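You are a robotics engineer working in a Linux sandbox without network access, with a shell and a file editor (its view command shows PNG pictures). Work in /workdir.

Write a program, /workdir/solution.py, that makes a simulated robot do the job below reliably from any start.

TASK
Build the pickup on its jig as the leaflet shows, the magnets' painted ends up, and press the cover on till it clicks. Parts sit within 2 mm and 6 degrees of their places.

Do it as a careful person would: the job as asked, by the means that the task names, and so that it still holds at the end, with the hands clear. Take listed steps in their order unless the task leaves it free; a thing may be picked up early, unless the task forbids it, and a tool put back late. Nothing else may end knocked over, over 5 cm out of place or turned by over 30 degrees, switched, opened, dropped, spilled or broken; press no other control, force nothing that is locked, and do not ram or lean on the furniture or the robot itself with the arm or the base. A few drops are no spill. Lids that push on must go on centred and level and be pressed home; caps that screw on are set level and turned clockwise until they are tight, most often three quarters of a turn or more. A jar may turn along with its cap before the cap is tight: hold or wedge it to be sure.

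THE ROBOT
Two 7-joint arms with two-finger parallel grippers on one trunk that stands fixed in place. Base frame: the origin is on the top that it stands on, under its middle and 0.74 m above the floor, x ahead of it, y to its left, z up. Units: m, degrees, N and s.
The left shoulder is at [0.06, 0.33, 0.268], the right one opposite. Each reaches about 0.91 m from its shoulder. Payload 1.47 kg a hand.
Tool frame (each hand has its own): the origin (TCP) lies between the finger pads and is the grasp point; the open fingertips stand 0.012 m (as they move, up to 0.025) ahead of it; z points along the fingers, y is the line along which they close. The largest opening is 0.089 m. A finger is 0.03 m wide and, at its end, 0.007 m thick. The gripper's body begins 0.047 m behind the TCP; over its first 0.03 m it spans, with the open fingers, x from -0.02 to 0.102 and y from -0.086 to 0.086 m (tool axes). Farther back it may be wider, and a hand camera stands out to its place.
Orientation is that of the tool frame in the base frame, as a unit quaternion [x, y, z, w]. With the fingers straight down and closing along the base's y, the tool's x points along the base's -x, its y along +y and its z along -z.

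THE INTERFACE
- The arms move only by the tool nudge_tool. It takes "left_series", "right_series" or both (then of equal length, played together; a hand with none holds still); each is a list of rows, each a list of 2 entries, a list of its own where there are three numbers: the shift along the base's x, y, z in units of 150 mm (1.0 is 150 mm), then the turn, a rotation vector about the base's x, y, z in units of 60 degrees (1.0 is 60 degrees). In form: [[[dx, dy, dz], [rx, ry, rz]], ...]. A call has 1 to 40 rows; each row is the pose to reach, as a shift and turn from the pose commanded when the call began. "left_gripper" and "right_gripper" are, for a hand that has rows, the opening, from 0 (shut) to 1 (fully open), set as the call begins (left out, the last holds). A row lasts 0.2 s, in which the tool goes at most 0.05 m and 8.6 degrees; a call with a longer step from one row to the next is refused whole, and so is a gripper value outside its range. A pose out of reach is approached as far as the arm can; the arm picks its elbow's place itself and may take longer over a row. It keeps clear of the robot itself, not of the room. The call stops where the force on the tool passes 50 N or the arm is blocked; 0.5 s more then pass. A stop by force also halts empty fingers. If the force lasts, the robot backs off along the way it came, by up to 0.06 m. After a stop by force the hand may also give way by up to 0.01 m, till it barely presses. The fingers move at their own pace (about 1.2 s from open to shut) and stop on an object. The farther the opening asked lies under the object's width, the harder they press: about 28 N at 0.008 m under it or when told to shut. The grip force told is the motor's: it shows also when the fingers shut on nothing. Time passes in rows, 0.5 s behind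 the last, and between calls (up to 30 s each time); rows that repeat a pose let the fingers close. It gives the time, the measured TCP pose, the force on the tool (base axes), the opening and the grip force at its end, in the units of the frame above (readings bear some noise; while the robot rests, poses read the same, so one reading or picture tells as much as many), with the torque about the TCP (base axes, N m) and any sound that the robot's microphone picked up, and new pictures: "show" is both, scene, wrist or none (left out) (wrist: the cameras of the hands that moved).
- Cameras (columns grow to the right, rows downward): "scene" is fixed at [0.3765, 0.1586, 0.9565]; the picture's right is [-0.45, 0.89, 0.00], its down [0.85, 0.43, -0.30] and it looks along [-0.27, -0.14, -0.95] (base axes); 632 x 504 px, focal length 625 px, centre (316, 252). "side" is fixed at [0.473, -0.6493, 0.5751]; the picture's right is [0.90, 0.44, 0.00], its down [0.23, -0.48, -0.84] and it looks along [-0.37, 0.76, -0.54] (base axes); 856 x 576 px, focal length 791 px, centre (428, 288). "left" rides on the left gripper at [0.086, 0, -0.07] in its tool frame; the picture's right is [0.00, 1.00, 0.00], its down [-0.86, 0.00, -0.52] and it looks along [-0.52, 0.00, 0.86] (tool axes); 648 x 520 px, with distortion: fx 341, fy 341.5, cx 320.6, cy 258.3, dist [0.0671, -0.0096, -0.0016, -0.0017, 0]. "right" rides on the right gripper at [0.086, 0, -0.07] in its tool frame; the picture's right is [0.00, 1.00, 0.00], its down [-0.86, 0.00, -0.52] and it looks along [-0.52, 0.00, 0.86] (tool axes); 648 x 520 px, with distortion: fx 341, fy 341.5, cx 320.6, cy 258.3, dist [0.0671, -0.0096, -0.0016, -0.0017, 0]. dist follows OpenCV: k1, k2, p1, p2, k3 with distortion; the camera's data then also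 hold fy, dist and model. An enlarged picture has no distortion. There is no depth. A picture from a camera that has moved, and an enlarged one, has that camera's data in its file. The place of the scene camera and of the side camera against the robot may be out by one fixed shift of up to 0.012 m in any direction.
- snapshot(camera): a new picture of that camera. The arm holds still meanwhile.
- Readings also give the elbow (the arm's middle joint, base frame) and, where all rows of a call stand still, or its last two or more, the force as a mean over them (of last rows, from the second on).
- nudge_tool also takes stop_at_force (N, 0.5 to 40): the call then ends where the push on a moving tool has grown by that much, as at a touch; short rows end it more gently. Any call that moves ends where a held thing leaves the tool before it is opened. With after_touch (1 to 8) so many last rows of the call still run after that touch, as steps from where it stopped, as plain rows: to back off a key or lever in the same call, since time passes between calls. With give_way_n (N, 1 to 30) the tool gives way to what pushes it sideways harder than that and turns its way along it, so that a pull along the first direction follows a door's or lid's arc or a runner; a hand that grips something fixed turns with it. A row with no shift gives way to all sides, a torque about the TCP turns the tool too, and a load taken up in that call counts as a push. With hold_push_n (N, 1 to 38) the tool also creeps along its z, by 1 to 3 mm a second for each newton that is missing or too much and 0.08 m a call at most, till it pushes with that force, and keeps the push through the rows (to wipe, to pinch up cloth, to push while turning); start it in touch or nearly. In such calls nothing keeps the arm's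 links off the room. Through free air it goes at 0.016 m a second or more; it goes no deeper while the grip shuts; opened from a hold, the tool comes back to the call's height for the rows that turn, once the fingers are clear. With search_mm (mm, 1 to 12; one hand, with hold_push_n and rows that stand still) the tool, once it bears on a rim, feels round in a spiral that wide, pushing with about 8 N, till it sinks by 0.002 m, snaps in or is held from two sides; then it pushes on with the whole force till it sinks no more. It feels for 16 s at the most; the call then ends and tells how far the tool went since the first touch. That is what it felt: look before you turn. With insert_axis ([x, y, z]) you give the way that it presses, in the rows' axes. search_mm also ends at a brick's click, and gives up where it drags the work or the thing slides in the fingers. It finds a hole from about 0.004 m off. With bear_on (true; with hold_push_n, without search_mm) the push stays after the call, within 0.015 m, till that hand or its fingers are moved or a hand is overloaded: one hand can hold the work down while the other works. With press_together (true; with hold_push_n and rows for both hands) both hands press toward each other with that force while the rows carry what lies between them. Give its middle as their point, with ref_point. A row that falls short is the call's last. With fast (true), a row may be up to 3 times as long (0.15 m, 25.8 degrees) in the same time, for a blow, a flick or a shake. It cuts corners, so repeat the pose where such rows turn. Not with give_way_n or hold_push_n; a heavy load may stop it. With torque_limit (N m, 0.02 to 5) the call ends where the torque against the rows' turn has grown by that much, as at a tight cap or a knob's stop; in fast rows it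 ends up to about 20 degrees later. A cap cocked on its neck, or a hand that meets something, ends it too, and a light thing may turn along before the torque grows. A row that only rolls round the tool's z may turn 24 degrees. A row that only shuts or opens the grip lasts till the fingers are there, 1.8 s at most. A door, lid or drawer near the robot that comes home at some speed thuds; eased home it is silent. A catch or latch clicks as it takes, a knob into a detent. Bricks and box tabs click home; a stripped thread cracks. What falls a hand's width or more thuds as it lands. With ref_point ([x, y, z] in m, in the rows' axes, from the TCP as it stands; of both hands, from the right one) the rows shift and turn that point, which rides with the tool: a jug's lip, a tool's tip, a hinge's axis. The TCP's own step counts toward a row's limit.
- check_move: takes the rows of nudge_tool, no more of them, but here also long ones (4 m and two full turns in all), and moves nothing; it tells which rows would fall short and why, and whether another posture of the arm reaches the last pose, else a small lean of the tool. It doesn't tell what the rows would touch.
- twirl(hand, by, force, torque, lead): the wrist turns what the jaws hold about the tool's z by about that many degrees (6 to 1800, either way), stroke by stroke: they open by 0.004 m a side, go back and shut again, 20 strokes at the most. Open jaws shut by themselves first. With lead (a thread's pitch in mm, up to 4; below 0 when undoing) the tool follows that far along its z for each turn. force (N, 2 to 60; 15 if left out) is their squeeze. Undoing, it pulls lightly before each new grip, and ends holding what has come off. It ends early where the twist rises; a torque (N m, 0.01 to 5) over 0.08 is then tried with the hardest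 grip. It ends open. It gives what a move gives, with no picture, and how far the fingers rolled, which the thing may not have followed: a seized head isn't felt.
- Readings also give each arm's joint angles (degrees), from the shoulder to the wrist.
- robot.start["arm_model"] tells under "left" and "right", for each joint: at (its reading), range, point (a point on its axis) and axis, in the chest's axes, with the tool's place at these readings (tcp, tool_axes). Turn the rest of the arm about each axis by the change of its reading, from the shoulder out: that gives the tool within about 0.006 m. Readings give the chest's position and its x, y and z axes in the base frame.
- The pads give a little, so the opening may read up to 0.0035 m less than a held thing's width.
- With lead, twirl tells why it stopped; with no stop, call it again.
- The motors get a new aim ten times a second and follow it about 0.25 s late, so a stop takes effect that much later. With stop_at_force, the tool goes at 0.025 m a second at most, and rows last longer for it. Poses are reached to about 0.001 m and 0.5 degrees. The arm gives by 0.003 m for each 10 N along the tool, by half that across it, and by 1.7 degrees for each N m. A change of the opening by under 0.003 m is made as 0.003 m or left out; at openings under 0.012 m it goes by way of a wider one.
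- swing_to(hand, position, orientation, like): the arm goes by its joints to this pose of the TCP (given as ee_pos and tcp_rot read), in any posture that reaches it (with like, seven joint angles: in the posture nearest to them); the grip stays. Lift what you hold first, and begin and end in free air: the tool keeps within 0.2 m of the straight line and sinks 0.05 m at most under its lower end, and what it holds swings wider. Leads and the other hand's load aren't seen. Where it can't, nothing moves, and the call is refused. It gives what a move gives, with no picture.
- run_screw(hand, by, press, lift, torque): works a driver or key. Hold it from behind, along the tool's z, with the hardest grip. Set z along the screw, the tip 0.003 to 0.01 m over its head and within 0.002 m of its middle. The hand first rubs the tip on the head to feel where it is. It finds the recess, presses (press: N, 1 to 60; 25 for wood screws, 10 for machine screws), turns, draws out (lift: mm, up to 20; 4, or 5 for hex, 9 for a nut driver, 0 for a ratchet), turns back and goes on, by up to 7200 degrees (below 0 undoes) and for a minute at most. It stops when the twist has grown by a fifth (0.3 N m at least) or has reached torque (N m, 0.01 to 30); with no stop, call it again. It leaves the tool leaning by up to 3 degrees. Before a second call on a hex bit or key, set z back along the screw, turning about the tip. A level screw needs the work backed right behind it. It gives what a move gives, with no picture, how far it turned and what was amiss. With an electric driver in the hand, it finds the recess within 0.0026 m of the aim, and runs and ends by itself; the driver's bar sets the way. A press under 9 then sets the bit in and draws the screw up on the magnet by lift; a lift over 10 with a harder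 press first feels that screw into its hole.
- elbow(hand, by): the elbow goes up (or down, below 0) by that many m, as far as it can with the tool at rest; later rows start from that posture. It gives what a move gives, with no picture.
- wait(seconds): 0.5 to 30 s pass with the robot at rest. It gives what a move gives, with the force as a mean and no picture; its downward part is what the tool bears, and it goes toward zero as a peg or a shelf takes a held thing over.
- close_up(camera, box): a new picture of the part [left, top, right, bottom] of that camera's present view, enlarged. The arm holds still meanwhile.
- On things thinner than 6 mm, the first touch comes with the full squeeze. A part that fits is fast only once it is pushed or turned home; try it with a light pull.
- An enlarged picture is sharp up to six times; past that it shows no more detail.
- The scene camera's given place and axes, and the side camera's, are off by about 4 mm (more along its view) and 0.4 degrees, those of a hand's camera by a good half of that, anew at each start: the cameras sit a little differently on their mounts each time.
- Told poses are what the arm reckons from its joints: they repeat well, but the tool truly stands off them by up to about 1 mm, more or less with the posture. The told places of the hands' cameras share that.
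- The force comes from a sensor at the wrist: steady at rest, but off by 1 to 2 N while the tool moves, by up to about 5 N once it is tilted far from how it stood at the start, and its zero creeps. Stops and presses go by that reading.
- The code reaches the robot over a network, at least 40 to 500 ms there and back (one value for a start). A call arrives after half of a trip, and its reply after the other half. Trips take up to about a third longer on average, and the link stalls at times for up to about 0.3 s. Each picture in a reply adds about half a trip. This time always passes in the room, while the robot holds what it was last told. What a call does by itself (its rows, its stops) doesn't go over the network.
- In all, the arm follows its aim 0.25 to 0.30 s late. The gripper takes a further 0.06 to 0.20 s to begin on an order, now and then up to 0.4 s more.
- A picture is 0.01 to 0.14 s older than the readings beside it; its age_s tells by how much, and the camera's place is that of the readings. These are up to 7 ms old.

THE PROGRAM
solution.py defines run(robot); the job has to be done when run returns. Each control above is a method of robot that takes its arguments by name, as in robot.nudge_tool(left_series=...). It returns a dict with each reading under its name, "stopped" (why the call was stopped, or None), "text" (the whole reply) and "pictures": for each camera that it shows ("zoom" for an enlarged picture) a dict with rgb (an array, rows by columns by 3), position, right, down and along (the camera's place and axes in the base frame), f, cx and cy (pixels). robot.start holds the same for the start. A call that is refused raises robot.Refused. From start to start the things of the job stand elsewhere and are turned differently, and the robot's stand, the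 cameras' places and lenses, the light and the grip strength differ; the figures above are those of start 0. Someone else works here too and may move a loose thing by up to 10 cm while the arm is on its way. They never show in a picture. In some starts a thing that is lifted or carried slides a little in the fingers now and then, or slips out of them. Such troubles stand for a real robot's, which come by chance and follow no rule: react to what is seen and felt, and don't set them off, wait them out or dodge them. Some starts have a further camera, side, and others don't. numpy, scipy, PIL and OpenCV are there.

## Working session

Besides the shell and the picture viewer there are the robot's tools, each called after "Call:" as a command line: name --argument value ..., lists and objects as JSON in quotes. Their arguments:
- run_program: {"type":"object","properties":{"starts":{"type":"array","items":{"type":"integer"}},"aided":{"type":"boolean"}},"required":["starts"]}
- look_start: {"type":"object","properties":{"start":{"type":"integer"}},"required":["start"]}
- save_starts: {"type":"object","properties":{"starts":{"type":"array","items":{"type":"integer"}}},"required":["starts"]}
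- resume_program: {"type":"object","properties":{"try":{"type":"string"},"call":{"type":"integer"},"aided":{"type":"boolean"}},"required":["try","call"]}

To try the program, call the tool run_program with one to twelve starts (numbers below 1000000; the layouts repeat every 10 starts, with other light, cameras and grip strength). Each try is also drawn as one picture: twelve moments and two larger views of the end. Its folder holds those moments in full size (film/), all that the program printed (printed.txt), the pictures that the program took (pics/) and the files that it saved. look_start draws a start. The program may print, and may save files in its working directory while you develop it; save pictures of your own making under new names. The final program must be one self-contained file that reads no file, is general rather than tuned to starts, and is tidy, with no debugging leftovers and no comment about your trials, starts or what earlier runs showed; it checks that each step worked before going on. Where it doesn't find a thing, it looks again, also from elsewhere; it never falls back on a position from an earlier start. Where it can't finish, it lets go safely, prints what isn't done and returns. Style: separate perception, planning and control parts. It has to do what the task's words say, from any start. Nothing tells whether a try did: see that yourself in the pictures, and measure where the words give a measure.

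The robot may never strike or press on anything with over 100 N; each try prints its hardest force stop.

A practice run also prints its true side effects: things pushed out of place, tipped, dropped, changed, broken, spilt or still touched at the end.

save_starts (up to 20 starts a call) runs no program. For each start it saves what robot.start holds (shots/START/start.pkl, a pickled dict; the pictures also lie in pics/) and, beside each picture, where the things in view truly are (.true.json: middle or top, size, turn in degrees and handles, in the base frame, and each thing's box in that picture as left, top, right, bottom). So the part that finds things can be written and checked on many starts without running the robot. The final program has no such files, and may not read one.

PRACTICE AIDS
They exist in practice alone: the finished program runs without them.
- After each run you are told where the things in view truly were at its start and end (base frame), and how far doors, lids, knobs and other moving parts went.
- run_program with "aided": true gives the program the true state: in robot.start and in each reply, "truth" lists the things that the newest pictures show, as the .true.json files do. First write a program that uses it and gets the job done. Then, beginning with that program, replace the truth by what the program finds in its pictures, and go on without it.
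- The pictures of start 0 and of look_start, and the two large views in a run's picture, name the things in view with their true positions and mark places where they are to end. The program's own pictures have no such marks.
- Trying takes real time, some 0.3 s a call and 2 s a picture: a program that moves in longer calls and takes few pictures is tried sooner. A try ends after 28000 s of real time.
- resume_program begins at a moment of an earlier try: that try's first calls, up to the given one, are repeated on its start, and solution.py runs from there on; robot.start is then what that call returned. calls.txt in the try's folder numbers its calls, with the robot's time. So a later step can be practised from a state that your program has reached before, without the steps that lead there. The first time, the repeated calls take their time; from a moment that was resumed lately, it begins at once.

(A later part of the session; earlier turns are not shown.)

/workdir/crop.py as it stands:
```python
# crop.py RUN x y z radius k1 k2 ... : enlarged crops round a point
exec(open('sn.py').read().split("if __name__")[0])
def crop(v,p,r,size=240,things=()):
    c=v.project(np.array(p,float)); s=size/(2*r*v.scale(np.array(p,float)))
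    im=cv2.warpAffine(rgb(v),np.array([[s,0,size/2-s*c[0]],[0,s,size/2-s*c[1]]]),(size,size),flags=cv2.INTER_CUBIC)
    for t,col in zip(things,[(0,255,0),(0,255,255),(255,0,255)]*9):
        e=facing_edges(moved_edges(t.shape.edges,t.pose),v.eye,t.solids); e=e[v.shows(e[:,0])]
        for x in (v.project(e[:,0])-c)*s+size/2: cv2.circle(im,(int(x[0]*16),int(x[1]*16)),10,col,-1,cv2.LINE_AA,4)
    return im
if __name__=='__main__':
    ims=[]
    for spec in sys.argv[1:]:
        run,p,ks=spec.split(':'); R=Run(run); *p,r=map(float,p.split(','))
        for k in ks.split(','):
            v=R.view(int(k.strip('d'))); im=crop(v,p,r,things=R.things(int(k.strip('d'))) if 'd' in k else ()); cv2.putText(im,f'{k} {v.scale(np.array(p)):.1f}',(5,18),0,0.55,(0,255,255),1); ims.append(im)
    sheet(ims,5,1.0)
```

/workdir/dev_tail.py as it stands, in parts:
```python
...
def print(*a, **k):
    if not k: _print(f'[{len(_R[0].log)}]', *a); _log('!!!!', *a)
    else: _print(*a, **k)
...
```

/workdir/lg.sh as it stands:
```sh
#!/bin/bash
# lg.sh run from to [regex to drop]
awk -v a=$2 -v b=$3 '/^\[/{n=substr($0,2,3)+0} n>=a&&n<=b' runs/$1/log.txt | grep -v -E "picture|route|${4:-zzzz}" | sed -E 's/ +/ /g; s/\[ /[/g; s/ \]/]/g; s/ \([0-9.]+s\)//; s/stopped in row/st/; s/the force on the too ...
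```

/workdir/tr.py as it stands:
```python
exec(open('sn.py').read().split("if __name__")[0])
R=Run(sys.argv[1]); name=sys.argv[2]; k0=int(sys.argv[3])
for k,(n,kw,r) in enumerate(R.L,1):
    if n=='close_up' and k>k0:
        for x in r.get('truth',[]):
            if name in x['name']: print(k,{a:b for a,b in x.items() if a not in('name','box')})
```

Call:
run_program --starts '[0,1,2,3,4,5,6,7,8,9,12,14]' --aided true

```text
start 0: the program ran to its end; ended at 1031 s after 463 calls; force stops 0; side effects: none; picture: runs/035_start0/film.png
truly, at the start (base frame, m): copper base plate middle [0.188, -0.175, 0.018], turned 92.0 degrees; wound bobbin middle [0.113, -0.235, 0.017], turned 162.0 degrees; blue-tipped pole magnet middle [0.219, -0.036, 0.01], turned 3.0 degrees; red-tipped pole magnet middle [0.166, 0.228, 0.011], turned -4.0 degrees; red-tipped pole magnet middle [0.165, 0.171, 0.011], turned 44.0 degrees; blue-tipped pole magnet middle [0.075, 0.136, 0.01], turned -132.0 degrees; blue-tipped pole magnet middle [0.123, 0.216, 0.02], turned -90.0 degrees; pickup cover middle [0.023, -0.14, 0.013], turned -77.0 degrees; pickup parts board middle [0.125, -0.178, 0.009], turned 92.0 degrees; pickup jig middle [0.133, -0.03, 0.019], turned 90.0 degrees; magnet rack middle [0.123, 0.18, 0.009], turned 90.0 degrees
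truly, at the end (base frame, m): copper base plate middle [0.137, -0.03, 0.028], turned 90.0 degrees; wound bobbin middle [0.137, -0.03, 0.037], turned 90.0 degrees; blue-tipped pole magnet middle [0.219, -0.036, 0.01], turned 3.0 degrees; red-tipped pole magnet middle [0.166, 0.228, 0.011], turned -4.0 degrees; red-tipped pole magnet middle [0.165, 0.171, 0.011], turned 44.0 degrees; blue-tipped pole magnet middle [0.075, 0.136, 0.01], turned -132.0 degrees; blue-tipped pole magnet middle [0.123, 0.216, 0.02], turned -90.0 degrees; pickup cover middle [0.1, -0.049, 0.027], turned -96.0 degrees
[67] bobbin: the held thing left the tool
[103] cover: it had to be set down for another grasp
[121] cover: the held thing left the tool
[157] cover: there is no way of taking it
[182] cover: there is no way of taking it
[211] cover: there is no way of taking it
[238] cover: there is no way of taking it
[263] cover: there is no way of taking it
[289] cover: there is no way of taking it
[317] cover: there is no way of taking it
[342] cover: there is no way of taking it
[369] cover: there is no way of taking it
[398] cover: there is no way of taking it
[425] cover: there is no way of taking it
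[452] cover: there is no way of taking it
[452] Stopped: gave up on the cover. Not done: cover.
[460] real 1677 cpu 302 sim 1030.9

start 1: the program ran to its end; ended at 280 s after 141 calls; force stops 0; side effects: none; picture: runs/035_start1/film.png
truly, at the start (base frame, m): copper base plate middle [0.116, 0.02, 0.018], turned -88.0 degrees; wound bobbin middle [0.18, 0.022, 0.017], turned -88.0 degrees; blue-tipped pole magnet middle [0.103, -0.237, 0.01], turned -164.0 degrees; blue-tipped pole magnet middle [0.208, -0.401, 0.01], turned 106.0 degrees; red-tipped pole magnet middle [0.177, -0.344, 0.021], turned 90.0 degrees; red-tipped pole magnet middle [0.144, -0.406, 0.011], turned 37.0 degrees; blue-tipped pole magnet middle [0.215, -0.369, 0.01], turned -91.0 degrees; blue-tipped pole magnet middle [0.134, -0.431, 0.01], turned -4.0 degrees; pickup cover middle [0.24, 0.025, 0.016], turned -88.0 degrees; pickup leaflet middle [0.477, -0.176, 0.133], turned -76.0 degrees; red plug middle [0.219, -0.8, 0.006], turned 90.0 degrees; red patch lead middle [0.24, -0.717, 0.003]; red plug middle [0.259, -0.8, 0.006], turned 86.0 degrees; blue plug middle [0.301, -0.8, 0.006], turned 125.0 degrees; blue patch lead middle [0.321, -0.716, 0.003]; blue plug middle [0.341, -0.8, 0.006], turned 87.0 degrees
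truly, at the end (base frame, m): copper base plate middle [0.163, -0.17, 0.028], turned -90.0 degrees; wound bobbin middle [0.163, -0.17, 0.037], turned -90.0 degrees; blue-tipped pole magnet middle [0.103, -0.237, 0.01], turned -164.0 degrees; blue-tipped pole magnet middle [0.208, -0.401, 0.01], turned 106.0 degrees; red-tipped pole magnet middle [0.177, -0.344, 0.021], turned 90.0 degrees; red-tipped pole magnet middle [0.144, -0.406, 0.011], turned 37.0 degrees; blue-tipped pole magnet middle [0.215, -0.369, 0.01], turned -91.0 degrees; blue-tipped pole magnet middle [0.134, -0.431, 0.01], turned -4.0 degrees; pickup cover middle [0.167, -0.17, 0.039], turned -90.0 degrees
[38] base plate: the held thing left the tool
[88] bobbin: the held thing left the tool
[138] real 750 cpu 111 sim 280.1

start 2: the program ran to its end; ended at 1403 s after 690 calls; force stops 0; side effects: none; picture: runs/035_start2/film.png
truly, at the start (base frame, m): copper base plate middle [0.124, 0.197, 0.018], turned -90.0 degrees; wound bobbin middle [0.213, 0.226, 0.017], turned 74.0 degrees; blue-tipped pole magnet middle [0.109, -0.151, 0.01], turned 13.0 degrees; blue-tipped pole magnet middle [0.212, -0.156, 0.01], turned -39.0 degrees; red-tipped pole magnet middle [0.136, -0.121, 0.011], turned -144.0 degrees; red-tipped pole magnet middle [0.206, -0.209, 0.011], turned -61.0 degrees; blue-tipped pole magnet middle [0.177, -0.168, 0.02], turned 90.0 degrees; blue-tipped pole magnet middle [0.14, -0.169, 0.01], turned 1.0 degrees; pickup cover middle [0.299, 0.155, 0.013], turned -163.0 degrees; pickup leaflet middle [0.501, -0.013, 0.133], turned -95.0 degrees; magnet rack middle [0.177, -0.18, 0.009], turned -90.0 degrees; pickup parts board middle [0.187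, 0.197, 0.009], turned -90.0 degrees; yellow patch lead middle [0.403, -0.516, 0.003]; blue patch lead middle [0.321, -0.516, 0.003]; pickup jig middle [0.167, 0.03, 0.019], turned -90.0 degrees; red patch lead middle [0.239, -0.517, 0.003]
truly, at the end (base frame, m): copper base plate middle [0.163, 0.03, 0.028], turned -90.0 degrees; wound bobbin middle [0.189, 0.125, 0.013], turned -7.0 degrees; blue-tipped pole magnet middle [0.109, -0.151, 0.01], turned 13.0 degrees; blue-tipped pole magnet middle [0.212, -0.156, 0.01], turned -39.0 degrees; red-tipped pole magnet middle [0.136, -0.121, 0.011], turned -144.0 degrees; red-tipped pole magnet middle [0.206, -0.209, 0.011], turned -61.0 degrees; blue-tipped pole magnet middle [0.177, -0.168, 0.02], turned 90.0 degrees; blue-tipped pole magnet middle [0.14, -0.169, 0.01], turned 1.0 degrees; pickup cover middle [0.299, 0.156, 0.013], turned -164.0 degrees
[41] base plate: it had to be set down for another grasp
[78] bobbin: the held thing left the tool
[106] bobbin: the held thing left the tool
[158] bobbin: the fingers closed to 5.1 mm
[161] bobbin: there is no way of taking it
[218] bobbin: it could not be made out well enough to take it
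[263] bobbin: it could not be made out well enough to take it
[308] bobbin: it could not be made out well enough to take it
[329] bobbin: there is no way of taking it
[386] bobbin: there is no way of taking it
[433] bobbin: there is no way of taking it
[522] bobbin: there is no way of taking it
[577] bobbin: there is no way of taking it
[651] bobbin: there is no way of taking it
[680] bobbin: there is no way of taking it
[680] Stopped: gave up on the bobbin. Not done: bobbin, cover.
[686] real 2194 cpu 533 sim 1402.7

start 3: the program ran to its end; ended at 508 s after 219 calls; force stops 0; side effects: none; picture: runs/035_start3/film.png
truly, at the start (base frame, m): copper base plate middle [0.114, 0.12, 0.018], turned -90.0 degrees; wound bobbin middle [0.171, 0.171, 0.017], turned 96.0 degrees; blue-tipped pole magnet middle [0.118, -0.195, 0.01], turned 172.0 degrees; blue-tipped pole magnet middle [0.227, -0.328, 0.01], turned 171.0 degrees; red-tipped pole magnet middle [0.209, -0.232, 0.011], turned -23.0 degrees; red-tipped pole magnet middle [0.177, -0.34, 0.021], turned 90.0 degrees; blue-tipped pole magnet middle [0.177, -0.268, 0.02], turned 90.0 degrees; blue-tipped pole magnet middle [0.177, -0.316, 0.02], turned 90.0 degrees; pickup cover middle [0.286, 0.097, 0.011], turned 84.0 degrees; pickup leaflet middle [0.502, -0.035, 0.133], turned -84.0 degrees; red plug middle [0.219, -0.7, 0.006], turned 90.0 degrees; red plug middle [0.259, -0.7, 0.006], turned 86.0 degrees; blue plug middle [0.301, -0.7, 0.006], turned 125.0 degrees; red patch lead middle [0.239, -0.617, 0.003]; blue plug middle [0.341, -0.7, 0.006], turned 87.0 degrees; blue patch lead middle [0.321, -0.616, 0.003]
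truly, at the end (base frame, m): copper base plate middle [0.163, -0.07, 0.028], turned -90.0 degrees; wound bobbin middle [0.163, -0.07, 0.037], turned -90.0 degrees; blue-tipped pole magnet middle [0.118, -0.195, 0.01], turned 172.0 degrees; blue-tipped pole magnet middle [0.227, -0.328, 0.01], turned 171.0 degrees; red-tipped pole magnet middle [0.209, -0.232, 0.011], turned -23.0 degrees; red-tipped pole magnet middle [0.177, -0.34, 0.021], turned 90.0 degrees; blue-tipped pole magnet middle [0.177, -0.268, 0.02], turned 90.0 degrees; blue-tipped pole magnet middle [0.177, -0.316, 0.02], turned 90.0 degrees; pickup cover middle [0.167, -0.07, 0.039], turned 90.0 degrees
[35] base plate: the held thing left the tool
[83] bobbin: the held thing left the tool
[110] bobbin: the held thing left the tool
[136] bobbin: the held thing left the tool
[186] cover: the held thing left the tool
[210] real 935 cpu 133 sim 507.5

start 4: the program ran to its end; ended at 273 s after 139 calls; force stops 0; side effects: none; picture: runs/035_start4/film.png
truly, at the start (base frame, m): copper base plate middle [0.108, 0.179, 0.018], turned -92.0 degrees; wound bobbin middle [0.172, 0.177, 0.017], turned -92.0 degrees; blue-tipped pole magnet middle [0.082, 0.063, 0.01], turned 96.0 degrees; blue-tipped pole magnet middle [0.177, -0.192, 0.02], turned 90.0 degrees; red-tipped pole magnet middle [0.223, -0.13, 0.011], turned 86.0 degrees; red-tipped pole magnet middle [0.142, -0.16, 0.011], turned -116.0 degrees; blue-tipped pole magnet middle [0.212, -0.185, 0.01], turned 80.0 degrees; blue-tipped pole magnet middle [0.22, -0.225, 0.01], turned -120.0 degrees; pickup cover middle [0.284, 0.126, 0.007], turned -119.0 degrees; pickup leaflet middle [0.483, 0.055, 0.133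], turned -94.0 degrees; magnet rack middle [0.177, -0.18, 0.009], turned -90.0 degrees; pickup parts board middle [0.171, 0.177, 0.009], turned -92.0 degrees; pickup jig middle [0.167, 0.03, 0.019], turned -90.0 degrees; blue patch lead middle [0.321, -0.516, 0.003]
truly, at the end (base frame, m): copper base plate middle [0.163, 0.03, 0.028], turned -90.0 degrees; wound bobbin middle [0.163, 0.03, 0.037], turned -90.0 degrees; blue-tipped pole magnet middle [0.082, 0.063, 0.01], turned 96.0 degrees; blue-tipped pole magnet middle [0.177, -0.192, 0.02], turned 90.0 degrees; red-tipped pole magnet middle [0.223, -0.13, 0.011], turned 86.0 degrees; red-tipped pole magnet middle [0.142, -0.16, 0.011], turned -116.0 degrees; blue-tipped pole magnet middle [0.212, -0.185, 0.01], turned 80.0 degrees; blue-tipped pole magnet middle [0.22, -0.225, 0.01], turned -120.0 degrees; pickup cover middle [0.167, 0.03, 0.039], turned -90.0 degrees
[41] base plate: the held thing left the tool
[71] bobbin: the held thing left the tool
[136] real 672 cpu 103 sim 272.8

start 5: the program ran to its end; ended at 267 s after 116 calls; force stops 0; side effects: none; picture: runs/035_start5/film.png
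truly, at the start (base frame, m): copper base plate middle [0.116, 0.054, 0.018], turned -93.0 degrees; wound bobbin middle [0.18, 0.05, 0.017], turned -93.0 degrees; blue-tipped pole magnet middle [0.28, -0.29, 0.01], turned -118.0 degrees; blue-tipped pole magnet middle [0.153, -0.347, 0.01], turned 29.0 degrees; red-tipped pole magnet middle [0.214, -0.308, 0.011], turned 69.0 degrees; red-tipped pole magnet middle [0.215, -0.366, 0.011], turned -122.0 degrees; blue-tipped pole magnet middle [0.184, -0.318, 0.02], turned 89.0 degrees; blue-tipped pole magnet middle [0.139, -0.381, 0.01], turned 173.0 degrees; pickup cover middle [0.241, 0.047, 0.016], turned -93.0 degrees; pickup leaflet middle [0.462, -0.066, 0.133], turned -83.0 degrees; red plug middle [0.219, -0.75, 0.006], turned 90.0 degrees; red plug middle [0.259, -0.75, 0.006], turned 86.0 degrees; red patch lead middle [0.239, -0.667, 0.003]; blue plug middle [0.301, -0.75, 0.006], turned 125.0 degrees; blue patch lead middle [0.321, -0.666, 0.003]; blue plug middle [0.341, -0.75, 0.006], turned 87.0 degrees
truly, at the end (base frame, m): copper base plate middle [0.163, -0.12, 0.028], turned -90.0 degrees; wound bobbin middle [0.163, -0.121, 0.037], turned -90.0 degrees; blue-tipped pole magnet middle [0.28, -0.29, 0.01], turned -118.0 degrees; blue-tipped pole magnet middle [0.153, -0.347, 0.01], turned 29.0 degrees; red-tipped pole magnet middle [0.214, -0.308, 0.011], turned 69.0 degrees; red-tipped pole magnet middle [0.215, -0.366, 0.011], turned -122.0 degrees; blue-tipped pole magnet middle [0.184, -0.318, 0.02], turned 89.0 degrees; blue-tipped pole magnet middle [0.139, -0.381, 0.01], turned 173.0 degrees; pickup cover middle [0.167, -0.121, 0.039], turned -90.0 degrees
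[66] bobbin: the held thing left the tool
[99] cover: the held thing left the tool
[114] real 581 cpu 70 sim 267.2

start 6: the program ran to its end; ended at 376 s after 176 calls; force stops 0; side effects: none; picture: runs/035_start6/film.png
truly, at the start (base frame, m): copper base plate middle [0.115, 0.2, 0.018], turned -100.0 degrees; wound bobbin middle [0.178, 0.189, 0.017], turned -100.0 degrees; blue-tipped pole magnet middle [0.236, -0.279, 0.01], turned -100.0 degrees; blue-tipped pole magnet middle [0.136, -0.214, 0.01], turned 140.0 degrees; red-tipped pole magnet middle [0.227, -0.163, 0.011], turned 157.0 degrees; red-tipped pole magnet middle [0.141, -0.169, 0.003], turned -90.0 degrees; blue-tipped pole magnet middle [0.219, -0.194, 0.01], turned 11.0 degrees; blue-tipped pole magnet middle [0.177, -0.216, 0.02], turned 90.0 degrees; pickup cover middle [0.28, 0.139, 0.014], turned 164.0 degrees; pickup leaflet middle [0.504, 0.052, 0.133], turned -77.0 degrees; pickup jig middle [0.167, 0.03, 0.019], turned -90.0 degrees; pickup parts board middle [0.177, 0.189, 0.009], turned -100.0 degrees; magnet rack middle [0.177, -0.18, 0.009], turned -90.0 degrees; yellow patch lead middle [0.403, -0.516, 0.003]; blue patch lead middle [0.321, -0.516, 0.003]
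truly, at the end (base frame, m): copper base plate middle [0.163, 0.03, 0.028], turned -90.0 degrees; wound bobbin middle [0.163, 0.03, 0.037], turned -90.0 degrees; blue-tipped pole magnet middle [0.236, -0.279, 0.01], turned -100.0 degrees; blue-tipped pole magnet middle [0.136, -0.214, 0.01], turned 140.0 degrees; red-tipped pole magnet middle [0.227, -0.163, 0.011], turned 157.0 degrees; red-tipped pole magnet middle [0.141, -0.169, 0.003], turned -90.0 degrees; blue-tipped pole magnet middle [0.219, -0.194, 0.01], turned 11.0 degrees; blue-tipped pole magnet middle [0.177, -0.216, 0.02], turned 90.0 degrees; pickup cover middle [0.167, 0.03, 0.039], turned 90.0 degrees
[42] base plate: it had to be set down for another grasp
[70] base plate: the held thing left the tool
[105] bobbin: the held thing left the tool
[173] real 763 cpu 96 sim 375.7

start 7: the program ran to its end; ended at 298 s after 155 calls; force stops 0; side effects: none; picture: runs/035_start7/film.png
truly, at the start (base frame, m): copper base plate middle [0.107, 0.146, 0.018], turned -79.0 degrees; wound bobbin middle [0.172, 0.192, 0.017], turned 72.0 degrees; blue-tipped pole magnet middle [0.288, -0.131, 0.01], turned 28.0 degrees; blue-tipped pole magnet middle [0.218, -0.263, 0.003], turned -175.0 degrees; red-tipped pole magnet middle [0.199, -0.218, 0.021], turned 69.0 degrees; red-tipped pole magnet middle [0.207, -0.194, 0.021], turned 82.0 degrees; blue-tipped pole magnet middle [0.205, -0.286, 0.01], turned -102.0 degrees; blue-tipped pole magnet middle [0.173, -0.285, 0.02], turned 69.0 degrees; pickup cover middle [0.282, 0.179, 0.013], turned -120.0 degrees; pickup leaflet middle [0.499, -0.031, 0.133], turned -76.0 degrees; magnet rack middle [0.186, -0.252, 0.009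], turned -111.0 degrees; pickup jig middle [0.167, -0.02, 0.019], turned -90.0 degrees; pickup parts board middle [0.169, 0.158, 0.009], turned -79.0 degrees; yellow patch lead middle [0.403, -0.566, 0.003]; blue patch lead middle [0.321, -0.566, 0.003]
truly, at the end (base frame, m): copper base plate middle [0.163, -0.02, 0.028], turned -90.0 degrees; wound bobbin middle [0.163, -0.02, 0.037], turned -90.0 degrees; blue-tipped pole magnet middle [0.288, -0.131, 0.01], turned 28.0 degrees; blue-tipped pole magnet middle [0.218, -0.263, 0.003], turned -175.0 degrees; red-tipped pole magnet middle [0.199, -0.218, 0.021], turned 69.0 degrees; red-tipped pole magnet middle [0.207, -0.194, 0.021], turned 82.0 degrees; blue-tipped pole magnet middle [0.205, -0.286, 0.01], turned -102.0 degrees; blue-tipped pole magnet middle [0.173, -0.285, 0.02], turned 69.0 degrees; pickup cover middle [0.167, -0.02, 0.039], turned -90.0 degrees
[35] base plate: stopped in row 15 (right hand): the held thing left the tool; the commanded pose is now the measured one
[61] base plate: the fingers closed to 0.0 mm
[73] base plate: the fingers closed to 0.0 mm
[135] cover: the held thing left the tool
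[154] real 627 cpu 75 sim 298.2

start 8: the program ran to its end; ended at 326 s after 154 calls; force stops 0; side effects: none; picture: runs/035_start8/film.png
truly, at the start (base frame, m): copper base plate middle [0.106, 0.025, 0.018], turned -94.0 degrees; wound bobbin middle [0.17, 0.021, 0.017], turned -94.0 degrees; blue-tipped pole magnet middle [0.25, -0.333, 0.01], turned -125.0 degrees; blue-tipped pole magnet middle [0.177, -0.344, 0.02], turned -145.0 degrees; red-tipped pole magnet middle [0.209, -0.412, 0.011], turned 27.0 degrees; red-tipped pole magnet middle [0.222, -0.379, 0.011], turned 29.0 degrees; blue-tipped pole magnet middle [0.225, -0.327, 0.01], turned -35.0 degrees; blue-tipped pole magnet middle [0.137, -0.409, 0.01], turned -15.0 degrees; pickup cover middle [0.303, -0.074, 0.007], turned -62.0 degrees; pickup leaflet middle [0.496, -0.121, 0.133], turned -79.0 degrees; pickup parts board middle [0.169, 0.021, 0.009], turned -94.0 degrees; red plug middle [0.219, -0.8, 0.006], turned 90.0 degrees; red patch lead middle [0.239, -0.717, 0.003]; pickup jig middle [0.167, -0.17, 0.019], turned -90.0 degrees; red plug middle [0.259, -0.8, 0.006], turned 86.0 degrees; blue plug middle [0.301, -0.8, 0.006], turned 125.0 degrees
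truly, at the end (base frame, m): copper base plate middle [0.163, -0.17, 0.028], turned -90.0 degrees; wound bobbin middle [0.163, -0.17, 0.037], turned -90.0 degrees; blue-tipped pole magnet middle [0.25, -0.333, 0.01], turned -125.0 degrees; blue-tipped pole magnet middle [0.177, -0.344, 0.02], turned -145.0 degrees; red-tipped pole magnet middle [0.209, -0.412, 0.011], turned 27.0 degrees; red-tipped pole magnet middle [0.222, -0.379, 0.011], turned 29.0 degrees; blue-tipped pole magnet middle [0.225, -0.327, 0.01], turned -35.0 degrees; blue-tipped pole magnet middle [0.137, -0.409, 0.01], turned -15.0 degrees; pickup cover middle [0.167, -0.171, 0.039], turned -90.0 degrees
truly, parts that move: shipping box right back ear turns from 90 (shut) to 0 (open) degrees: 0 at the start, 0 to 0 on the way, 0 at the end; shipping box right side turns from 90 (shut) to 0 (open) degrees: 0 at the start, 0 to 0 on the way, 0 at the end
[74] bobbin: the held thing left the tool
[105] bobbin: the held thing left the tool
[136] cover: the held thing left the tool
[150] real 707 cpu 94 sim 325.8

start 9: the program ran to its end; ended at 224 s after 126 calls; force stops 0; side effects: none; picture: runs/035_start9/film.png
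truly, at the start (base frame, m): copper base plate middle [0.117, 0.088, 0.018], turned -88.0 degrees; wound bobbin middle [0.181, 0.09, 0.017], turned -88.0 degrees; blue-tipped pole magnet middle [0.099, -0.22, 0.01], turned 129.0 degrees; blue-tipped pole magnet middle [0.208, -0.333, 0.01], turned -140.0 degrees; red-tipped pole magnet middle [0.135, -0.225, 0.011], turned 116.0 degrees; red-tipped pole magnet middle [0.225, -0.312, 0.011], turned -142.0 degrees; blue-tipped pole magnet middle [0.145, -0.268, 0.01], turned 119.0 degrees; blue-tipped pole magnet middle [0.141, -0.247, 0.01], turned 18.0 degrees; pickup cover middle [0.31, 0.057, 0.012], turned 31.0 degrees; pickup leaflet middle [0.505, -0.114, 0.133], turned -80.0 degrees; yellow patch lead middle [0.403, -0.616, 0.003]; blue patch lead middle [0.321, -0.616, 0.003]; red patch lead middle [0.239, -0.617, 0.003]; yellow plug middle [0.383, -0.7, 0.006], turned 96.0 degrees; blue plug middle [0.341, -0.7, 0.006], turned 87.0 degrees; yellow plug middle [0.423, -0.7, 0.006], turned 65.0 degrees
truly, at the end (base frame, m): copper base plate middle [0.163, -0.07, 0.028], turned -90.0 degrees; wound bobbin middle [0.163, -0.07, 0.037], turned -90.0 degrees; blue-tipped pole magnet middle [0.099, -0.22, 0.01], turned 129.0 degrees; blue-tipped pole magnet middle [0.208, -0.333, 0.01], turned -140.0 degrees; red-tipped pole magnet middle [0.135, -0.225, 0.011], turned 116.0 degrees; red-tipped pole magnet middle [0.225, -0.312, 0.011], turned -142.0 degrees; blue-tipped pole magnet middle [0.145, -0.268, 0.01], turned 119.0 degrees; blue-tipped pole magnet middle [0.141, -0.247, 0.01], turned 18.0 degrees; pickup cover middle [0.167, -0.07, 0.039], turned 90.0 degrees
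[55] bobbin: the fingers closed to 0.0 mm
[78] bobbin: the held thing left the tool
[125] real 474 cpu 62 sim 223.7

start 12: the program ran to its end; ended at 698 s after 234 calls; force stops 0; side effects: none; picture: runs/035_start12/film.png
truly, at the start (base frame, m): copper base plate middle [0.124, 0.197, 0.018], turned -90.0 degrees; wound bobbin middle [0.213, 0.226, 0.017], turned 74.0 degrees; blue-tipped pole magnet middle [0.109, -0.151, 0.01], turned 13.0 degrees; blue-tipped pole magnet middle [0.212, -0.156, 0.01], turned -39.0 degrees; red-tipped pole magnet middle [0.136, -0.121, 0.011], turned -144.0 degrees; red-tipped pole magnet middle [0.206, -0.209, 0.011], turned -61.0 degrees; blue-tipped pole magnet middle [0.177, -0.168, 0.02], turned 90.0 degrees; blue-tipped pole magnet middle [0.14, -0.169, 0.01], turned 1.0 degrees; pickup cover middle [0.299, 0.155, 0.013], turned -163.0 degrees; pickup leaflet middle [0.501, -0.013, 0.133], turned -95.0 degrees; pickup parts board middle [0.187, 0.197, 0.009], turned -90.0 degrees; magnet rack middle [0.177, -0.18, 0.009], turned -90.0 degrees; pickup jig middle [0.167, 0.03, 0.019], turned -90.0 degrees; yellow patch lead middle [0.403, -0.516, 0.003]; blue patch lead middle [0.321, -0.516, 0.003]
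truly, at the end (base frame, m): copper base plate middle [0.153, 0.037, 0.027], turned -85.0 degrees; wound bobbin middle [0.213, 0.226, 0.017], turned 74.0 degrees; blue-tipped pole magnet middle [0.109, -0.151, 0.01], turned 13.0 degrees; blue-tipped pole magnet middle [0.212, -0.156, 0.01], turned -39.0 degrees; red-tipped pole magnet middle [0.136, -0.121, 0.011], turned -144.0 degrees; red-tipped pole magnet middle [0.206, -0.209, 0.011], turned -61.0 degrees; blue-tipped pole magnet middle [0.177, -0.168, 0.02], turned 90.0 degrees; blue-tipped pole magnet middle [0.14, -0.169, 0.01], turned 1.0 degrees; pickup cover middle [0.299, 0.155, 0.013], turned -163.0 degrees
[37] base plate: the held thing left the tool
[51] base plate: there is no way of taking it
[65] base plate: there is no way of taking it
[80] base plate: there is no way of taking it
[95] base plate: there is no way of taking it
[110] base plate: there is no way of taking it
[125] base plate: there is no way of taking it
[140] base plate: there is no way of taking it
[155] base plate: there is no way of taking it
[170] base plate: there is no way of taking it
[185] base plate: there is no way of taking it
[200] base plate: there is no way of taking it
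[215] base plate: there is no way of taking it
[230] base plate: there is no way of taking it
[230] Stopped: gave up on the base plate. Not done: base plate, bobbin, cover.
[232] real 1311 cpu 321 sim 698.1

start 14: the program ran to its end; ended at 306 s after 151 calls; force stops 0; side effects: none; picture: runs/035_start14/film.png
truly, at the start (base frame, m): copper base plate middle [0.108, 0.179, 0.018], turned -92.0 degrees; wound bobbin middle [0.172, 0.177, 0.017], turned -92.0 degrees; blue-tipped pole magnet middle [0.082, 0.063, 0.01], turned 96.0 degrees; blue-tipped pole magnet middle [0.177, -0.192, 0.02], turned 90.0 degrees; red-tipped pole magnet middle [0.223, -0.13, 0.011], turned 86.0 degrees; red-tipped pole magnet middle [0.142, -0.16, 0.011], turned -116.0 degrees; blue-tipped pole magnet middle [0.212, -0.185, 0.01], turned 80.0 degrees; blue-tipped pole magnet middle [0.22, -0.225, 0.01], turned -120.0 degrees; pickup cover middle [0.284, 0.126, 0.007], turned -119.0 degrees; pickup leaflet middle [0.483, 0.055, 0.133], turned -94.0 degrees; magnet rack middle [0.177, -0.18, 0.009], turned -90.0 degrees; pickup parts board middle [0.171, 0.177, 0.009], turned -92.0 degrees; pickup jig middle [0.167, 0.03, 0.019], turned -90.0 degrees; yellow patch lead middle [0.403, -0.516, 0.003]; blue patch lead middle [0.321, -0.516, 0.003]
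truly, at the end (base frame, m): copper base plate middle [0.163, 0.03, 0.028], turned -89.0 degrees; wound bobbin middle [0.163, 0.03, 0.037], turned -90.0 degrees; blue-tipped pole magnet middle [0.082, 0.063, 0.01], turned 96.0 degrees; blue-tipped pole magnet middle [0.177, -0.192, 0.02], turned 90.0 degrees; red-tipped pole magnet middle [0.223, -0.13, 0.011], turned 86.0 degrees; red-tipped pole magnet middle [0.142, -0.16, 0.011], turned -116.0 degrees; blue-tipped pole magnet middle [0.212, -0.185, 0.01], turned 80.0 degrees; blue-tipped pole magnet middle [0.22, -0.225, 0.01], turned -120.0 degrees; pickup cover middle [0.167, 0.03, 0.039], turned -90.0 degrees
[41] base plate: it had to be set down for another grasp
[79] bobbin: the held thing left the tool
[132] cover: the held thing left the tool
[148] real 636 cpu 73 sim 305.4
```

```bash
cd /workdir; for s in 2 6 14; do echo "== $s"; ./lg.sh 035_start$s 24 42 "^ <|review" | grep -E "follow_up|SHORT|carry|plan_pick|REFUSED|touch|stop_at|w 30|w 29" | cut -c1-175 | head -12; done
```

```text
== 2
[28 81] follow_up <opt right c73 [124.5 198.6 41.3] lean1 yaw-90 g0 [22 47 75 108 -50 66 -154]>
[31 85] follow_up <opt right c73 [124. 198.5 41.4] lean0 yaw-90 g0 [23 47 74 108 -50 67 -154]>
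[33 89] nudge r [124.1 198.7 38.9] w 39.6 F [0.2 -0.1 0.4] [28 52 64 110 -56 58 -151] stop_at_force=4 
[34 90] nudge r [124. 198.7 39.] w 30.0 F [0.3 -0.3 0.2] [28 52 64 109 -56 58 -151] 
[35 92] nudge r [124. 198.4 63.5] w 30.0 F [0. -0.2 -0.4] [27 50 66 109 -54 60 -153] 
[35 92] carry None
[37 93] nudge r [123.9 198.4 63.1] w 30.0 F [-0.1 -0.3 -0.7] [27 50 66 109 -54 60 -153] 
[37 93] carry <opt right c350 [124. 198.7 40.] lean0 yaw-90 g0 [27 50 66 109 -54 60 -153]>
[38 94] nudge r [123.7 198.6 61.9] w 30.0 F [0.1 -0.1 -0.3] [27 50 66 109 -54 60 -152] 
[39 98] nudge r [124.1 198.9 39.2] w 30.0 F [0.1 -0.3 0.6] [28 51 64 110 -56 58 -151] stop_at_force=4 st 14 (right hand): touch
[41 100] plan_pick <opt right c98 [124. 191.3 42.] lean36 yaw90 g26 [49 11 31 145 -6 -9 -5]>
== 6
[28 86] follow_up <opt right c94 [116. 204.5 42.1] lean12 yaw-100 g14 [49 16 36 123 -17 32 -163]>
[31 90] follow_up <opt right c94 [115.3 204.6 42.4] lean12 yaw-100 g14 [50 17 36 122 -19 33 -162]>
[33 95] nudge r [114.9 204.5 40.1] w 40.3 F [0. -0.3 0.3] [55 27 29 123 -32 24 -152] stop_at_force=4 
[34 97] nudge r [115. 204.5 40.1] w 30.0 F [-0.1 -0.1 0.6] [55 27 28 123 -32 24 -152] 
[35 98] nudge r [115.2 204.8 64.4] w 30.0 F [-0.1 -0.3 -0.2] [52 24 32 123 -29 27 -155] 
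[36 98] check SHORT , 21, 22, 23, 24, 25, 26, 27, 28 (row 17: joint 7 at its end (1 is at the shoulder); short by 0.003 m and 128.0 degrees; another posture of the arm reaches
[36 98] carry None
[38 101] nudge r [115.2 204.7 64.] w 30.0 F [0.2 -0.4 0.] [52 24 32 123 -29 27 -155] 
[38 101] carry <opt right c345 [115.3 204.5 41.1] lean12 yaw-100 g0 [52 24 32 123 -29 27 -155]>
[39 102] nudge r [115. 204.7 62.9] w 30.0 F [0.3 0. -0.1] [52 24 32 123 -29 26 -155] 
[40 105] nudge r [115.6 204.5 40.2] w 30.0 F [-0.3 0.2 0.6] [54 27 29 123 -33 24 -152] stop_at_force=4 st 14 (right hand): touch
[42 108] plan_pick <opt left c90 [115.3 204.6 42.4] lean12 yaw-100 g14 [168 51 -119 159 -144 -63 94]>
== 14
[28 86] follow_up <opt right c109 [108.7 179.2 41.] lean0 yaw-92 g0 [126 21 -45 116 19 50 163]>
[31 90] follow_up <opt right c109 [108.8 179.3 41.5] lean0 yaw-93 g0 [126 21 -45 116 19 51 164]>
[33 95] nudge r [108.7 179. 39.4] w 40.3 F [0.2 -0.1 -0.2] [124 32 -42 117 32 42 156] stop_at_force=4 
[34 97] nudge r [108.6 179. 39.2] w 30.0 F [0.3 -0.2 0.] [124 32 -42 117 32 42 156] 
[35 98] nudge r [109.2 179. 63.1] w 30.0 F [0.2 -0.3 -0.8] [126 29 -44 117 29 45 157] 
[35 98] carry None
[37 100] nudge r [109.2 179. 62.9] w 30.0 F [0.3 -0.4 -0.8] [126 29 -44 117 29 45 157] 
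[37 100] carry <opt right c358 [108.8 179. 40.2] lean0 yaw-93 g0 [126 29 -44 117 29 45 157]>
[38 101] nudge r [109.2 179.4 61.8] w 30.0 F [0.2 -0.2 -0.7] [126 29 -44 117 29 45 157] 
[39 105] nudge r [108.7 178.7 39.2] w 30.0 F [0.4 -0.3 0.5] [124 32 -41 118 31 42 156] stop_at_force=4 st 14 (right hand): touch
[41 108] plan_pick <opt right c76 [108.7 177.5 43.] lean24 yaw87 g14 [122 30 -55 110 -128 -37 130]>
```

```bash
cd /workdir; cat > pk.sh <<'E'
grep "picture" runs/$1/log.txt | cut -c2-4 | awk -v a=$2 -v b=$3 '$1>=a&&$1<=b{printf "%s,",$1}'; echo
E
sh pk.sh 035_start0 121 182; sh pk.sh 035_start2 106 161; sh pk.sh 035_start12 37 51; python3 tr.py 035_start0 cover 125 | head -1; python3 tr.py 035_start2 bobbin 110 | sed -n '1p;$p'; python3 tr.py 035_start12 copper 37 | head -1; ./lg.sh 035_start9 44 56 "review" | grep -v -E "swing|^ <(jig|red|blue|board|cover|rack)" | cut -c1-150
```

```text
128,130,135,141,148,157,167,169,174,182,
110,115,117,119,126,129,133,138,140,142,150,153,161,
42,44,49,51,
128 {'centre': [0.1, -0.049, 0.027], 'size': [0.088, 0.02, 0.014], 'yaw': -96.0, 'tilt': 180, 'foot_top_z': [0.02, 0.034]}
115 {'centre': [0.188, 0.126, 0.013], 'size': [0.088, 0.03, 0.015], 'yaw': -7.0, 'tilt': 103, 'foot_top_z': [-0.003, 0.03]}
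680 {'centre': [0.189, 0.125, 0.013], 'size': [0.088, 0.03, 0.015], 'yaw': -7.0, 'tilt': 103, 'foot_top_z': [-0.003, 0.03]}
42 {'centre': [0.153, 0.037, 0.027], 'size': [0.088, 0.03, 0.002], 'yaw': -85.0, 'tilt': 23, 'foot_top_z': [0.019, 0.035]}
[44 99] nudge r [162.6 -73.6 120.9] w 39.9 F [0.4 -0.2 0.2] [62 -20 9 154 -2 57 -19] 
[46 102] nudge r [184.7 90.2 120.8] w 26.1 F [-0.2 -0.4 -0.3] [62 3 11 133 -1 45 -18] 
 <bobbin [184.7 89.6 9.4] y-88 t0.5 s0.87/1.00 err[-0.3 -0.5 -0.1] tt0>
[47 102] follow_up <opt right c26 [184.8 89.8 41.4] lean1 yaw92 g0 [72 3 1 132 0 45 -19]>
[48 103] nudge r [184.8 90.2 120.8] w 26.1 F [-0.2 0. 0.2] [62 3 11 132 0 45 -18] 
[49 104] nudge r [184.9 90.5 63.4] w 26.1 F [0.2 -0.1 0.5] [62 11 11 134 -3 36 -16] 
[50 104] measure <bobbin [184.7 89.8 9.7] y-88 t0.0 s0.46/0.98>
[50 104] follow_up <opt right c26 [184.7 89.8 41.7] lean0 yaw92 g0 [72 3 1 133 0 44 -18]>
[51 106] nudge r [184.7 90.2 60.2] w 26.1 F [-0.1 -0.3 -0.1] [62 11 11 135 -4 34 -16] 
[52 108] nudge r [184.7 89.6 41.6] w 26.1 F [0.1 -0.2 0.3] [62 14 11 135 -5 32 -15] stop_at_force=4 
[53 110] nudge r [184.7 89.6 41.6] w 0.0 F [0.1 -0.3 0.3] [62 14 11 135 -5 32 -15] 
[54 111] nudge r [184.7 89.6 41.6] w 26.1 F [0.1 -0.3 0.3] [62 14 11 135 -5 31 -15] 
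[55 112] nudge r [184.7 89.6 65.5] w 26.1 F [-0.3 -0.1 -0.1] [62 10 12 135 -3 35 -16] 
[55 112] !!!! bobbin: the fingers closed to 0.0 mm
[55 112] plan_pick <opt right c46 [184.7 89.8 41.7] lean0 yaw-88 g0 [-7 64 96 127 -66 79 -153]>
[56 114] nudge r [184.3 89.4 121.4] w 26.1 F [0.1 -0.4 0.] [61 3 13 133 -1 44 -18] 
[56 114] explore 8
```

```bash
cd /workdir; grep -h "measure <\(bobbin\|cover\|base\)" runs/02[78]_*/log.txt runs/03[45]_*/log.txt | sed -E 's/.*measure <(....).* s([0-9.]+)\/.*/\1 \2/' | awk '{a[$1]=a[$1]" "$2} END{for(k in a) print k,a[k]}' | python3 -c "
import sys
for l in sys.stdin:
    k,*v=l.split(); v=sorted(map(float,v)); print(k,len(v),v[:14],v[len(v)//2])"
python3 crop.py 035_start0:100,-49,27,60:128,130,141,148 035_start2:189,125,13,60:115,119,126,129,133,140,142,150,153 035_start12:153,37,27,60:42,51
```

```text
base 52 [0.53, 0.61, 0.64, 0.66, 0.68, 0.73, 0.76, 0.76, 0.83, 0.83, 0.86, 0.86, 0.88, 0.9] 0.95
cove 30 [0.74, 0.76, 0.82, 0.86, 0.86, 0.87, 0.87, 0.88, 0.88, 0.91, 0.92, 0.93, 0.94, 0.95] 0.95
bobb 81 [0.46, 0.47, 0.47, 0.51, 0.51, 0.53, 0.53, 0.53, 0.54, 0.54, 0.54, 0.55, 0.55, 0.55] 0.76
```

View /workdir/pics/a.png

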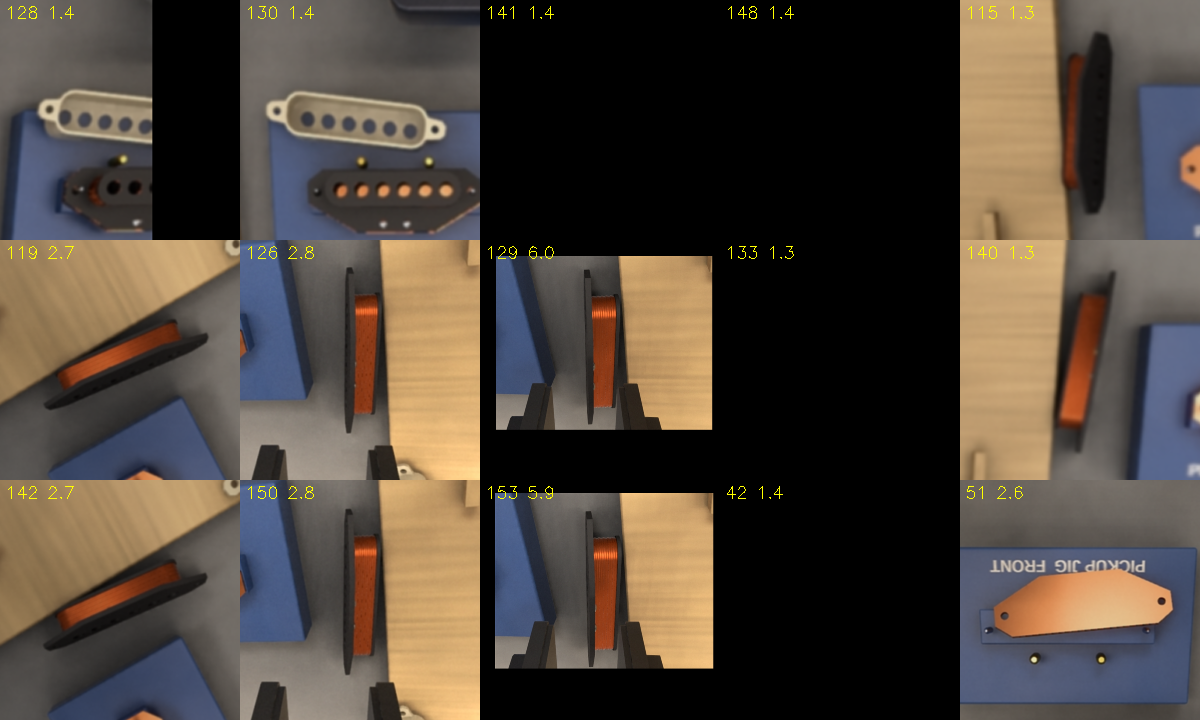

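```bash
cd /workdir; ./lg.sh 035_start2 115 161 "review" | grep -v -E "swing|^ <(jig|red|blue|board|cover|rack)|explore" | cut -c1-140 | head -60; python3 crop.py 035_start2:189,125,13,60:115d,119d,126d,129d,140d,142d,150d,153d,161,161d
```

```text
 <bobbin [186.5 117.9 4.3] y-7 t98.5 s0.88/1.00 err[-0.5 -0.2 -5.9] tt103>
 <bobbin [186.5 116. 11.7] y-7 t98.5 s0.88/1.00 err[-0.6 -2.1 1.6] tt103>
[117 250] plan_pick <opt right c1197 [188.1 127.3 37.3] lean9 yaw173 g150 [84 15 -10 116 2 58 -101]>
 <bobbin [187.4 116.7 13.7] y-7 t99.7 s0.80/1.00 err[0.1 -1.3 3.3] tt103>
[119 274] look_closer None
[119 274] plan_pick <opt right c1191 [187. 128.8 38.9] lean11 yaw173 g150 [88 16 -12 115 -2 59 -96]>
[119 274] make_room False
[125 288] nudge r [186.8 128.6 120.7] w 24.9 F [0.2 -1. -0.4] [84 16 -8 114 -3 60 -95] 
 <bobbin [187.4 116.7 13.7] y-7 t99.7 s0.80/1.00 err[0.1 -1.3 3.3] tt103>
[126 288] follow_up <opt right c1191 [187. 128.8 38.9] lean11 yaw173 g150 [88 16 -12 115 -2 59 -96]>
[127 292] nudge r [186.8 128.6 120.7] w 24.9 F [0.2 -0.7 -0.4] [84 16 -8 114 -3 60 -95] 
[128 293] nudge r [186.8 128.6 73.2] w 24.9 F [0.5 -0.5 -0.2] [83 20 -7 117 -3 53 -94] 
[129 293] measure None
[130 294] nudge r [186.8 128.4 121.] w 24.9 F [0.3 -0.5 -0.2] [83 15 -7 115 -4 59 -94] 
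 <bobbin [186.9 117.6 5.7] y-7 t98.5 s0.88/1.00 err[-0.1 -0.4 -4.5] tt103>
 <bobbin [186.8 116.2 11.4] y-7 t98.5 s0.88/1.00 err[-0.2 -1.9 1.3] tt103>
[140 308] plan_pick <opt right c1201 [188.3 127.5 37.] lean9 yaw173 g150 [70 15 5 116 -2 58 -97]>
 <bobbin [186.9 116.7 12.7] y-7 t99.5 s0.80/1.00 err[-0.3 -1.3 2.4] tt103>
[142 336] look_closer None
[142 336] plan_pick <opt right c1196 [187.2 128.6 38.1] lean10 yaw173 g150 [82 15 -6 115 -2 59 -96]>
[142 336] make_room False
[149 351] nudge r [187.1 128. 121.2] w 24.9 F [0.6 -0.3 -0.4] [80 15 -4 115 -3 59 -95] 
 <bobbin [186.9 116.7 12.7] y-7 t99.5 s0.80/1.00 err[-0.3 -1.3 2.4] tt103>
[150 351] follow_up <opt right c1196 [187.2 128.6 38.1] lean10 yaw173 g150 [82 15 -6 115 -2 59 -96]>
[151 354] nudge r [186.8 128.6 121.] w 24.9 F [0.5 -0.3 -0.5] [80 15 -4 115 -3 59 -95] 
[152 355] nudge r [187.9 128.9 72.3] w 24.9 F [0.5 -0.1 0.] [79 20 -3 117 -3 52 -95] 
[153 355] measure <bobbin [185.7 117.2 14.6] y-7 t99.1 s0.47/1.00 err[-1.3 -0.9 4.4] tt103>
[153 355] follow_up <opt right c1196 [187.5 128.7 40.1] lean9 yaw173 g150 [80 15 -6 115 1 59 -100]>
[154 357] nudge r [187.5 128.8 68.8] w 24.9 F [0.6 -0.4 -0.4] [76 20 -2 117 0 52 -99] 
[155 360] nudge r [187.6 128.8 39.9] w 24.9 F [0.8 -0.3 -0.4] [76 24 -1 118 0 48 -99] stop_at_force=4 
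[156 362] nudge r [187.7 129.2 42.4] w 5.1 F [-0.1 -2.2 5.8] [76 24 -1 118 0 48 -99] 
[157 364] nudge r [187.8 129.1 42.4] w 24.9 F [0.2 -0.4 -0.4] [76 24 -1 118 0 48 -99] 
[158 365] nudge r [187.6 128.7 64.] w 24.9 F [0.3 -0.4 -0.3] [76 21 -1 117 0 51 -99] 
[158 365] !!!! bobbin: the fingers closed to 5.1 mm
[158 365] plan_pick <opt left c1185 [187.5 128.7 40.1] lean9 yaw-7 g150 [136 -42 -62 152 136 -50 -78]>
[159 367] nudge r [188. 128.7 121.5] w 24.9 F [0.4 -0.3 -0.4] [75 15 0 115 0 59 -99] 
 <bobbin [188.3 116.3 11.7] y-7 t99.6 s0.83/1.00 err[0.3 -0.7 1.4] tt103>
[161 369] look_closer None
[161 369] plan_pick None
[161 369] plan_pick None
[161 369] make_room False
[161 369] !!!! bobbin: there is no way of taking it
```

View /workdir/pics/a.png

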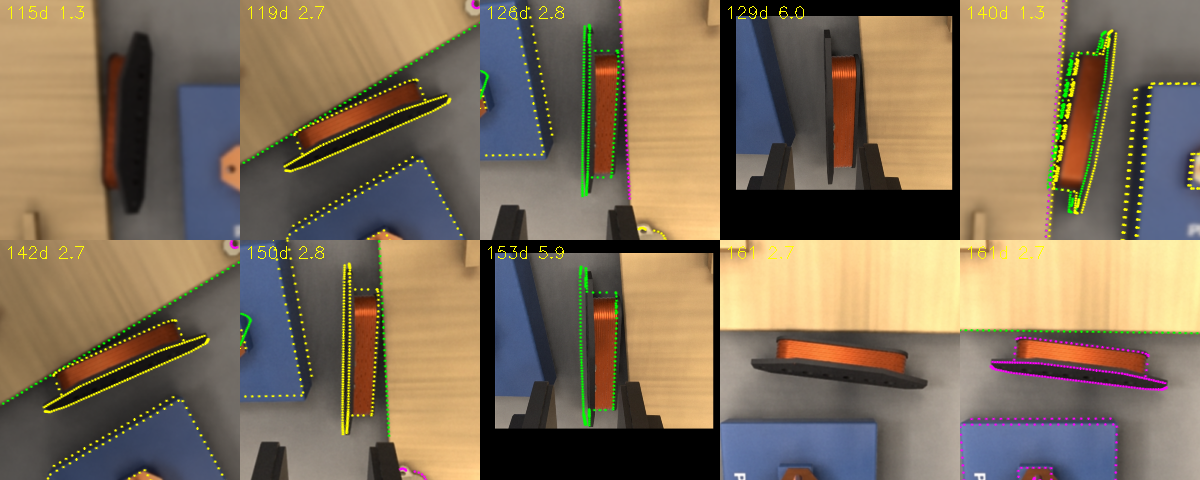

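```bash
cd /workdir; tail -n 45 runs/033_start*/solution.py | cut -c1-200; for r in 035_start12 035_start2 035_start0 034_start6 034_start8 034_start4; do echo $r; grep -n "DROP" runs/$r/log.txt | tr '\n' ' '; echo; done; sed -n '36,42p' runs/035_start12/calls.txt | cut -c1-150
```

```text
        """Presses a part down with the fingertips, ever harder till it is done; gives the lift at which it stays."""
        hands, seat = self.hands, raised(self.bench.seated(step).pose, 1)
        option = next(self.ranked([Option(hand, seat @ touch.tool, touch.cost, (touch.width, touch.width), UP * 22)
                                   for touch in touches(step.shape) for hand in HANDS]), None)
        if not option:
            raise Impasse(f"no hand can press on the {step.name}")
        hand = option.hand
        self.planner.shunned.append(option)
        self.go_above(option)
        hands.move(hand, option.close, option.jaws[0])
        aim = hands.line_up(hand, option.tool, [UP * 20, UP * 18])
        for force in forces:
            hands.feel_towards(hand, raised(aim, -8 - force / 2), force)
            lift = gap(option.tool, hands.tool(hand))[2] + 1
            hands.move(hand, raised(aim, lift + 4), step=10.0)
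            if done():
                break
        hands.move(hand, raised(aim, 24), step=10.0)
        return lift


def run(robot):
    Job(robot).run()


def run(robot):
    H = Hands(robot); h = 'right'
    def plate():
        r = H.call('close_up', camera=h, box=[200, 200, 440, 400]); x = [x for x in r['truth'] if 'copper' in x['name']][0]
        return np.array(x['centre']) * 1e3, x['yaw'], x['tilt']
    for press, close, roll, lean in ((0, 28, 0, 10), (8, 28, 0, -10), (0, 0, 0, -10), (8, 0, 0, 10), (16, 0, 0, -10), (8, 28, 0, 5), (8, 28, 0, -20), (8, 28, 0, 20), (8, 28, 0, -32), (0, 0, 0, -20), (
        c, yaw, _ = plate()
        R = fingers_down(yaw + 180, lean) @ spin('x', roll)
        T = rigid(np.r_[c[:2], 0] - R @ [11 * np.sign(lean), 0, tip_reach(30)], R)
        H.move(h, raised(T, 12), 36)
        aim = H.line_up(h, T, [UP * 8, UP * 5])
        H.feel_towards(h, raised(aim, -6), 4); z0 = H.tool(h)[2, 3]
        H.nudge(h, raised(H.aims[h], -0.3 * press - 0.3), 2.0); cmd = raised(H.tool(h), 0)
        F1 = H.readings[h + '_force'], H.readings[h + '_ft_torque']
        H.nudge(h, H.aims[h], 1.0, close); H.call('wait', seconds=1)
        w, F2, z1 = H.opening(h), H.readings[h + '_force'], H.tool(h)[2, 3]
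        H.nudge(h, raised(H.aims[h], 12 + 0.3 * press), 3.0)
        w2 = H.opening(h); A = H.aims[h]; H.nudge(h, shifted(A, (-30, -40, 0)), 16.0); H.nudge(h, A, 16.0)
        print(press, close, roll, lean, 'z', round(z0, 1), round(z1, 1), F1[0][2], F2[2], 'w', round(w, 1), round(w2, 1), round(H.opening(h), 1), plate())
        H.feel_towards(h, raised(H.aims[h], -12), 4); H.set_opening(h, 38); H.move(h, raised(H.aims[h], 20))
035_start12
83:[ 36    88]    DROP 
035_start2
155:[ 77   152]    DROP 224:[105   230]    DROP 
035_start0
136:[ 66   131]    DROP 261:[120   264]    DROP 
034_start6
267:[142   261]    DROP 437:[223   431]    DROP 506:[254   495]    DROP 615:[312   599]    DROP 
034_start8
130:[ 69   140]    DROP 
034_start4
202:[103   170]    DROP 289:[137   236]    DROP 
36 88.2 s check_move
37 91.2 s nudge_tool
38 92.6 s nudge_tool
39 94.4 s nudge_tool
40 95.7 s nudge_tool
41 97.3 s swing_to
42 99.1 s swing_to
```

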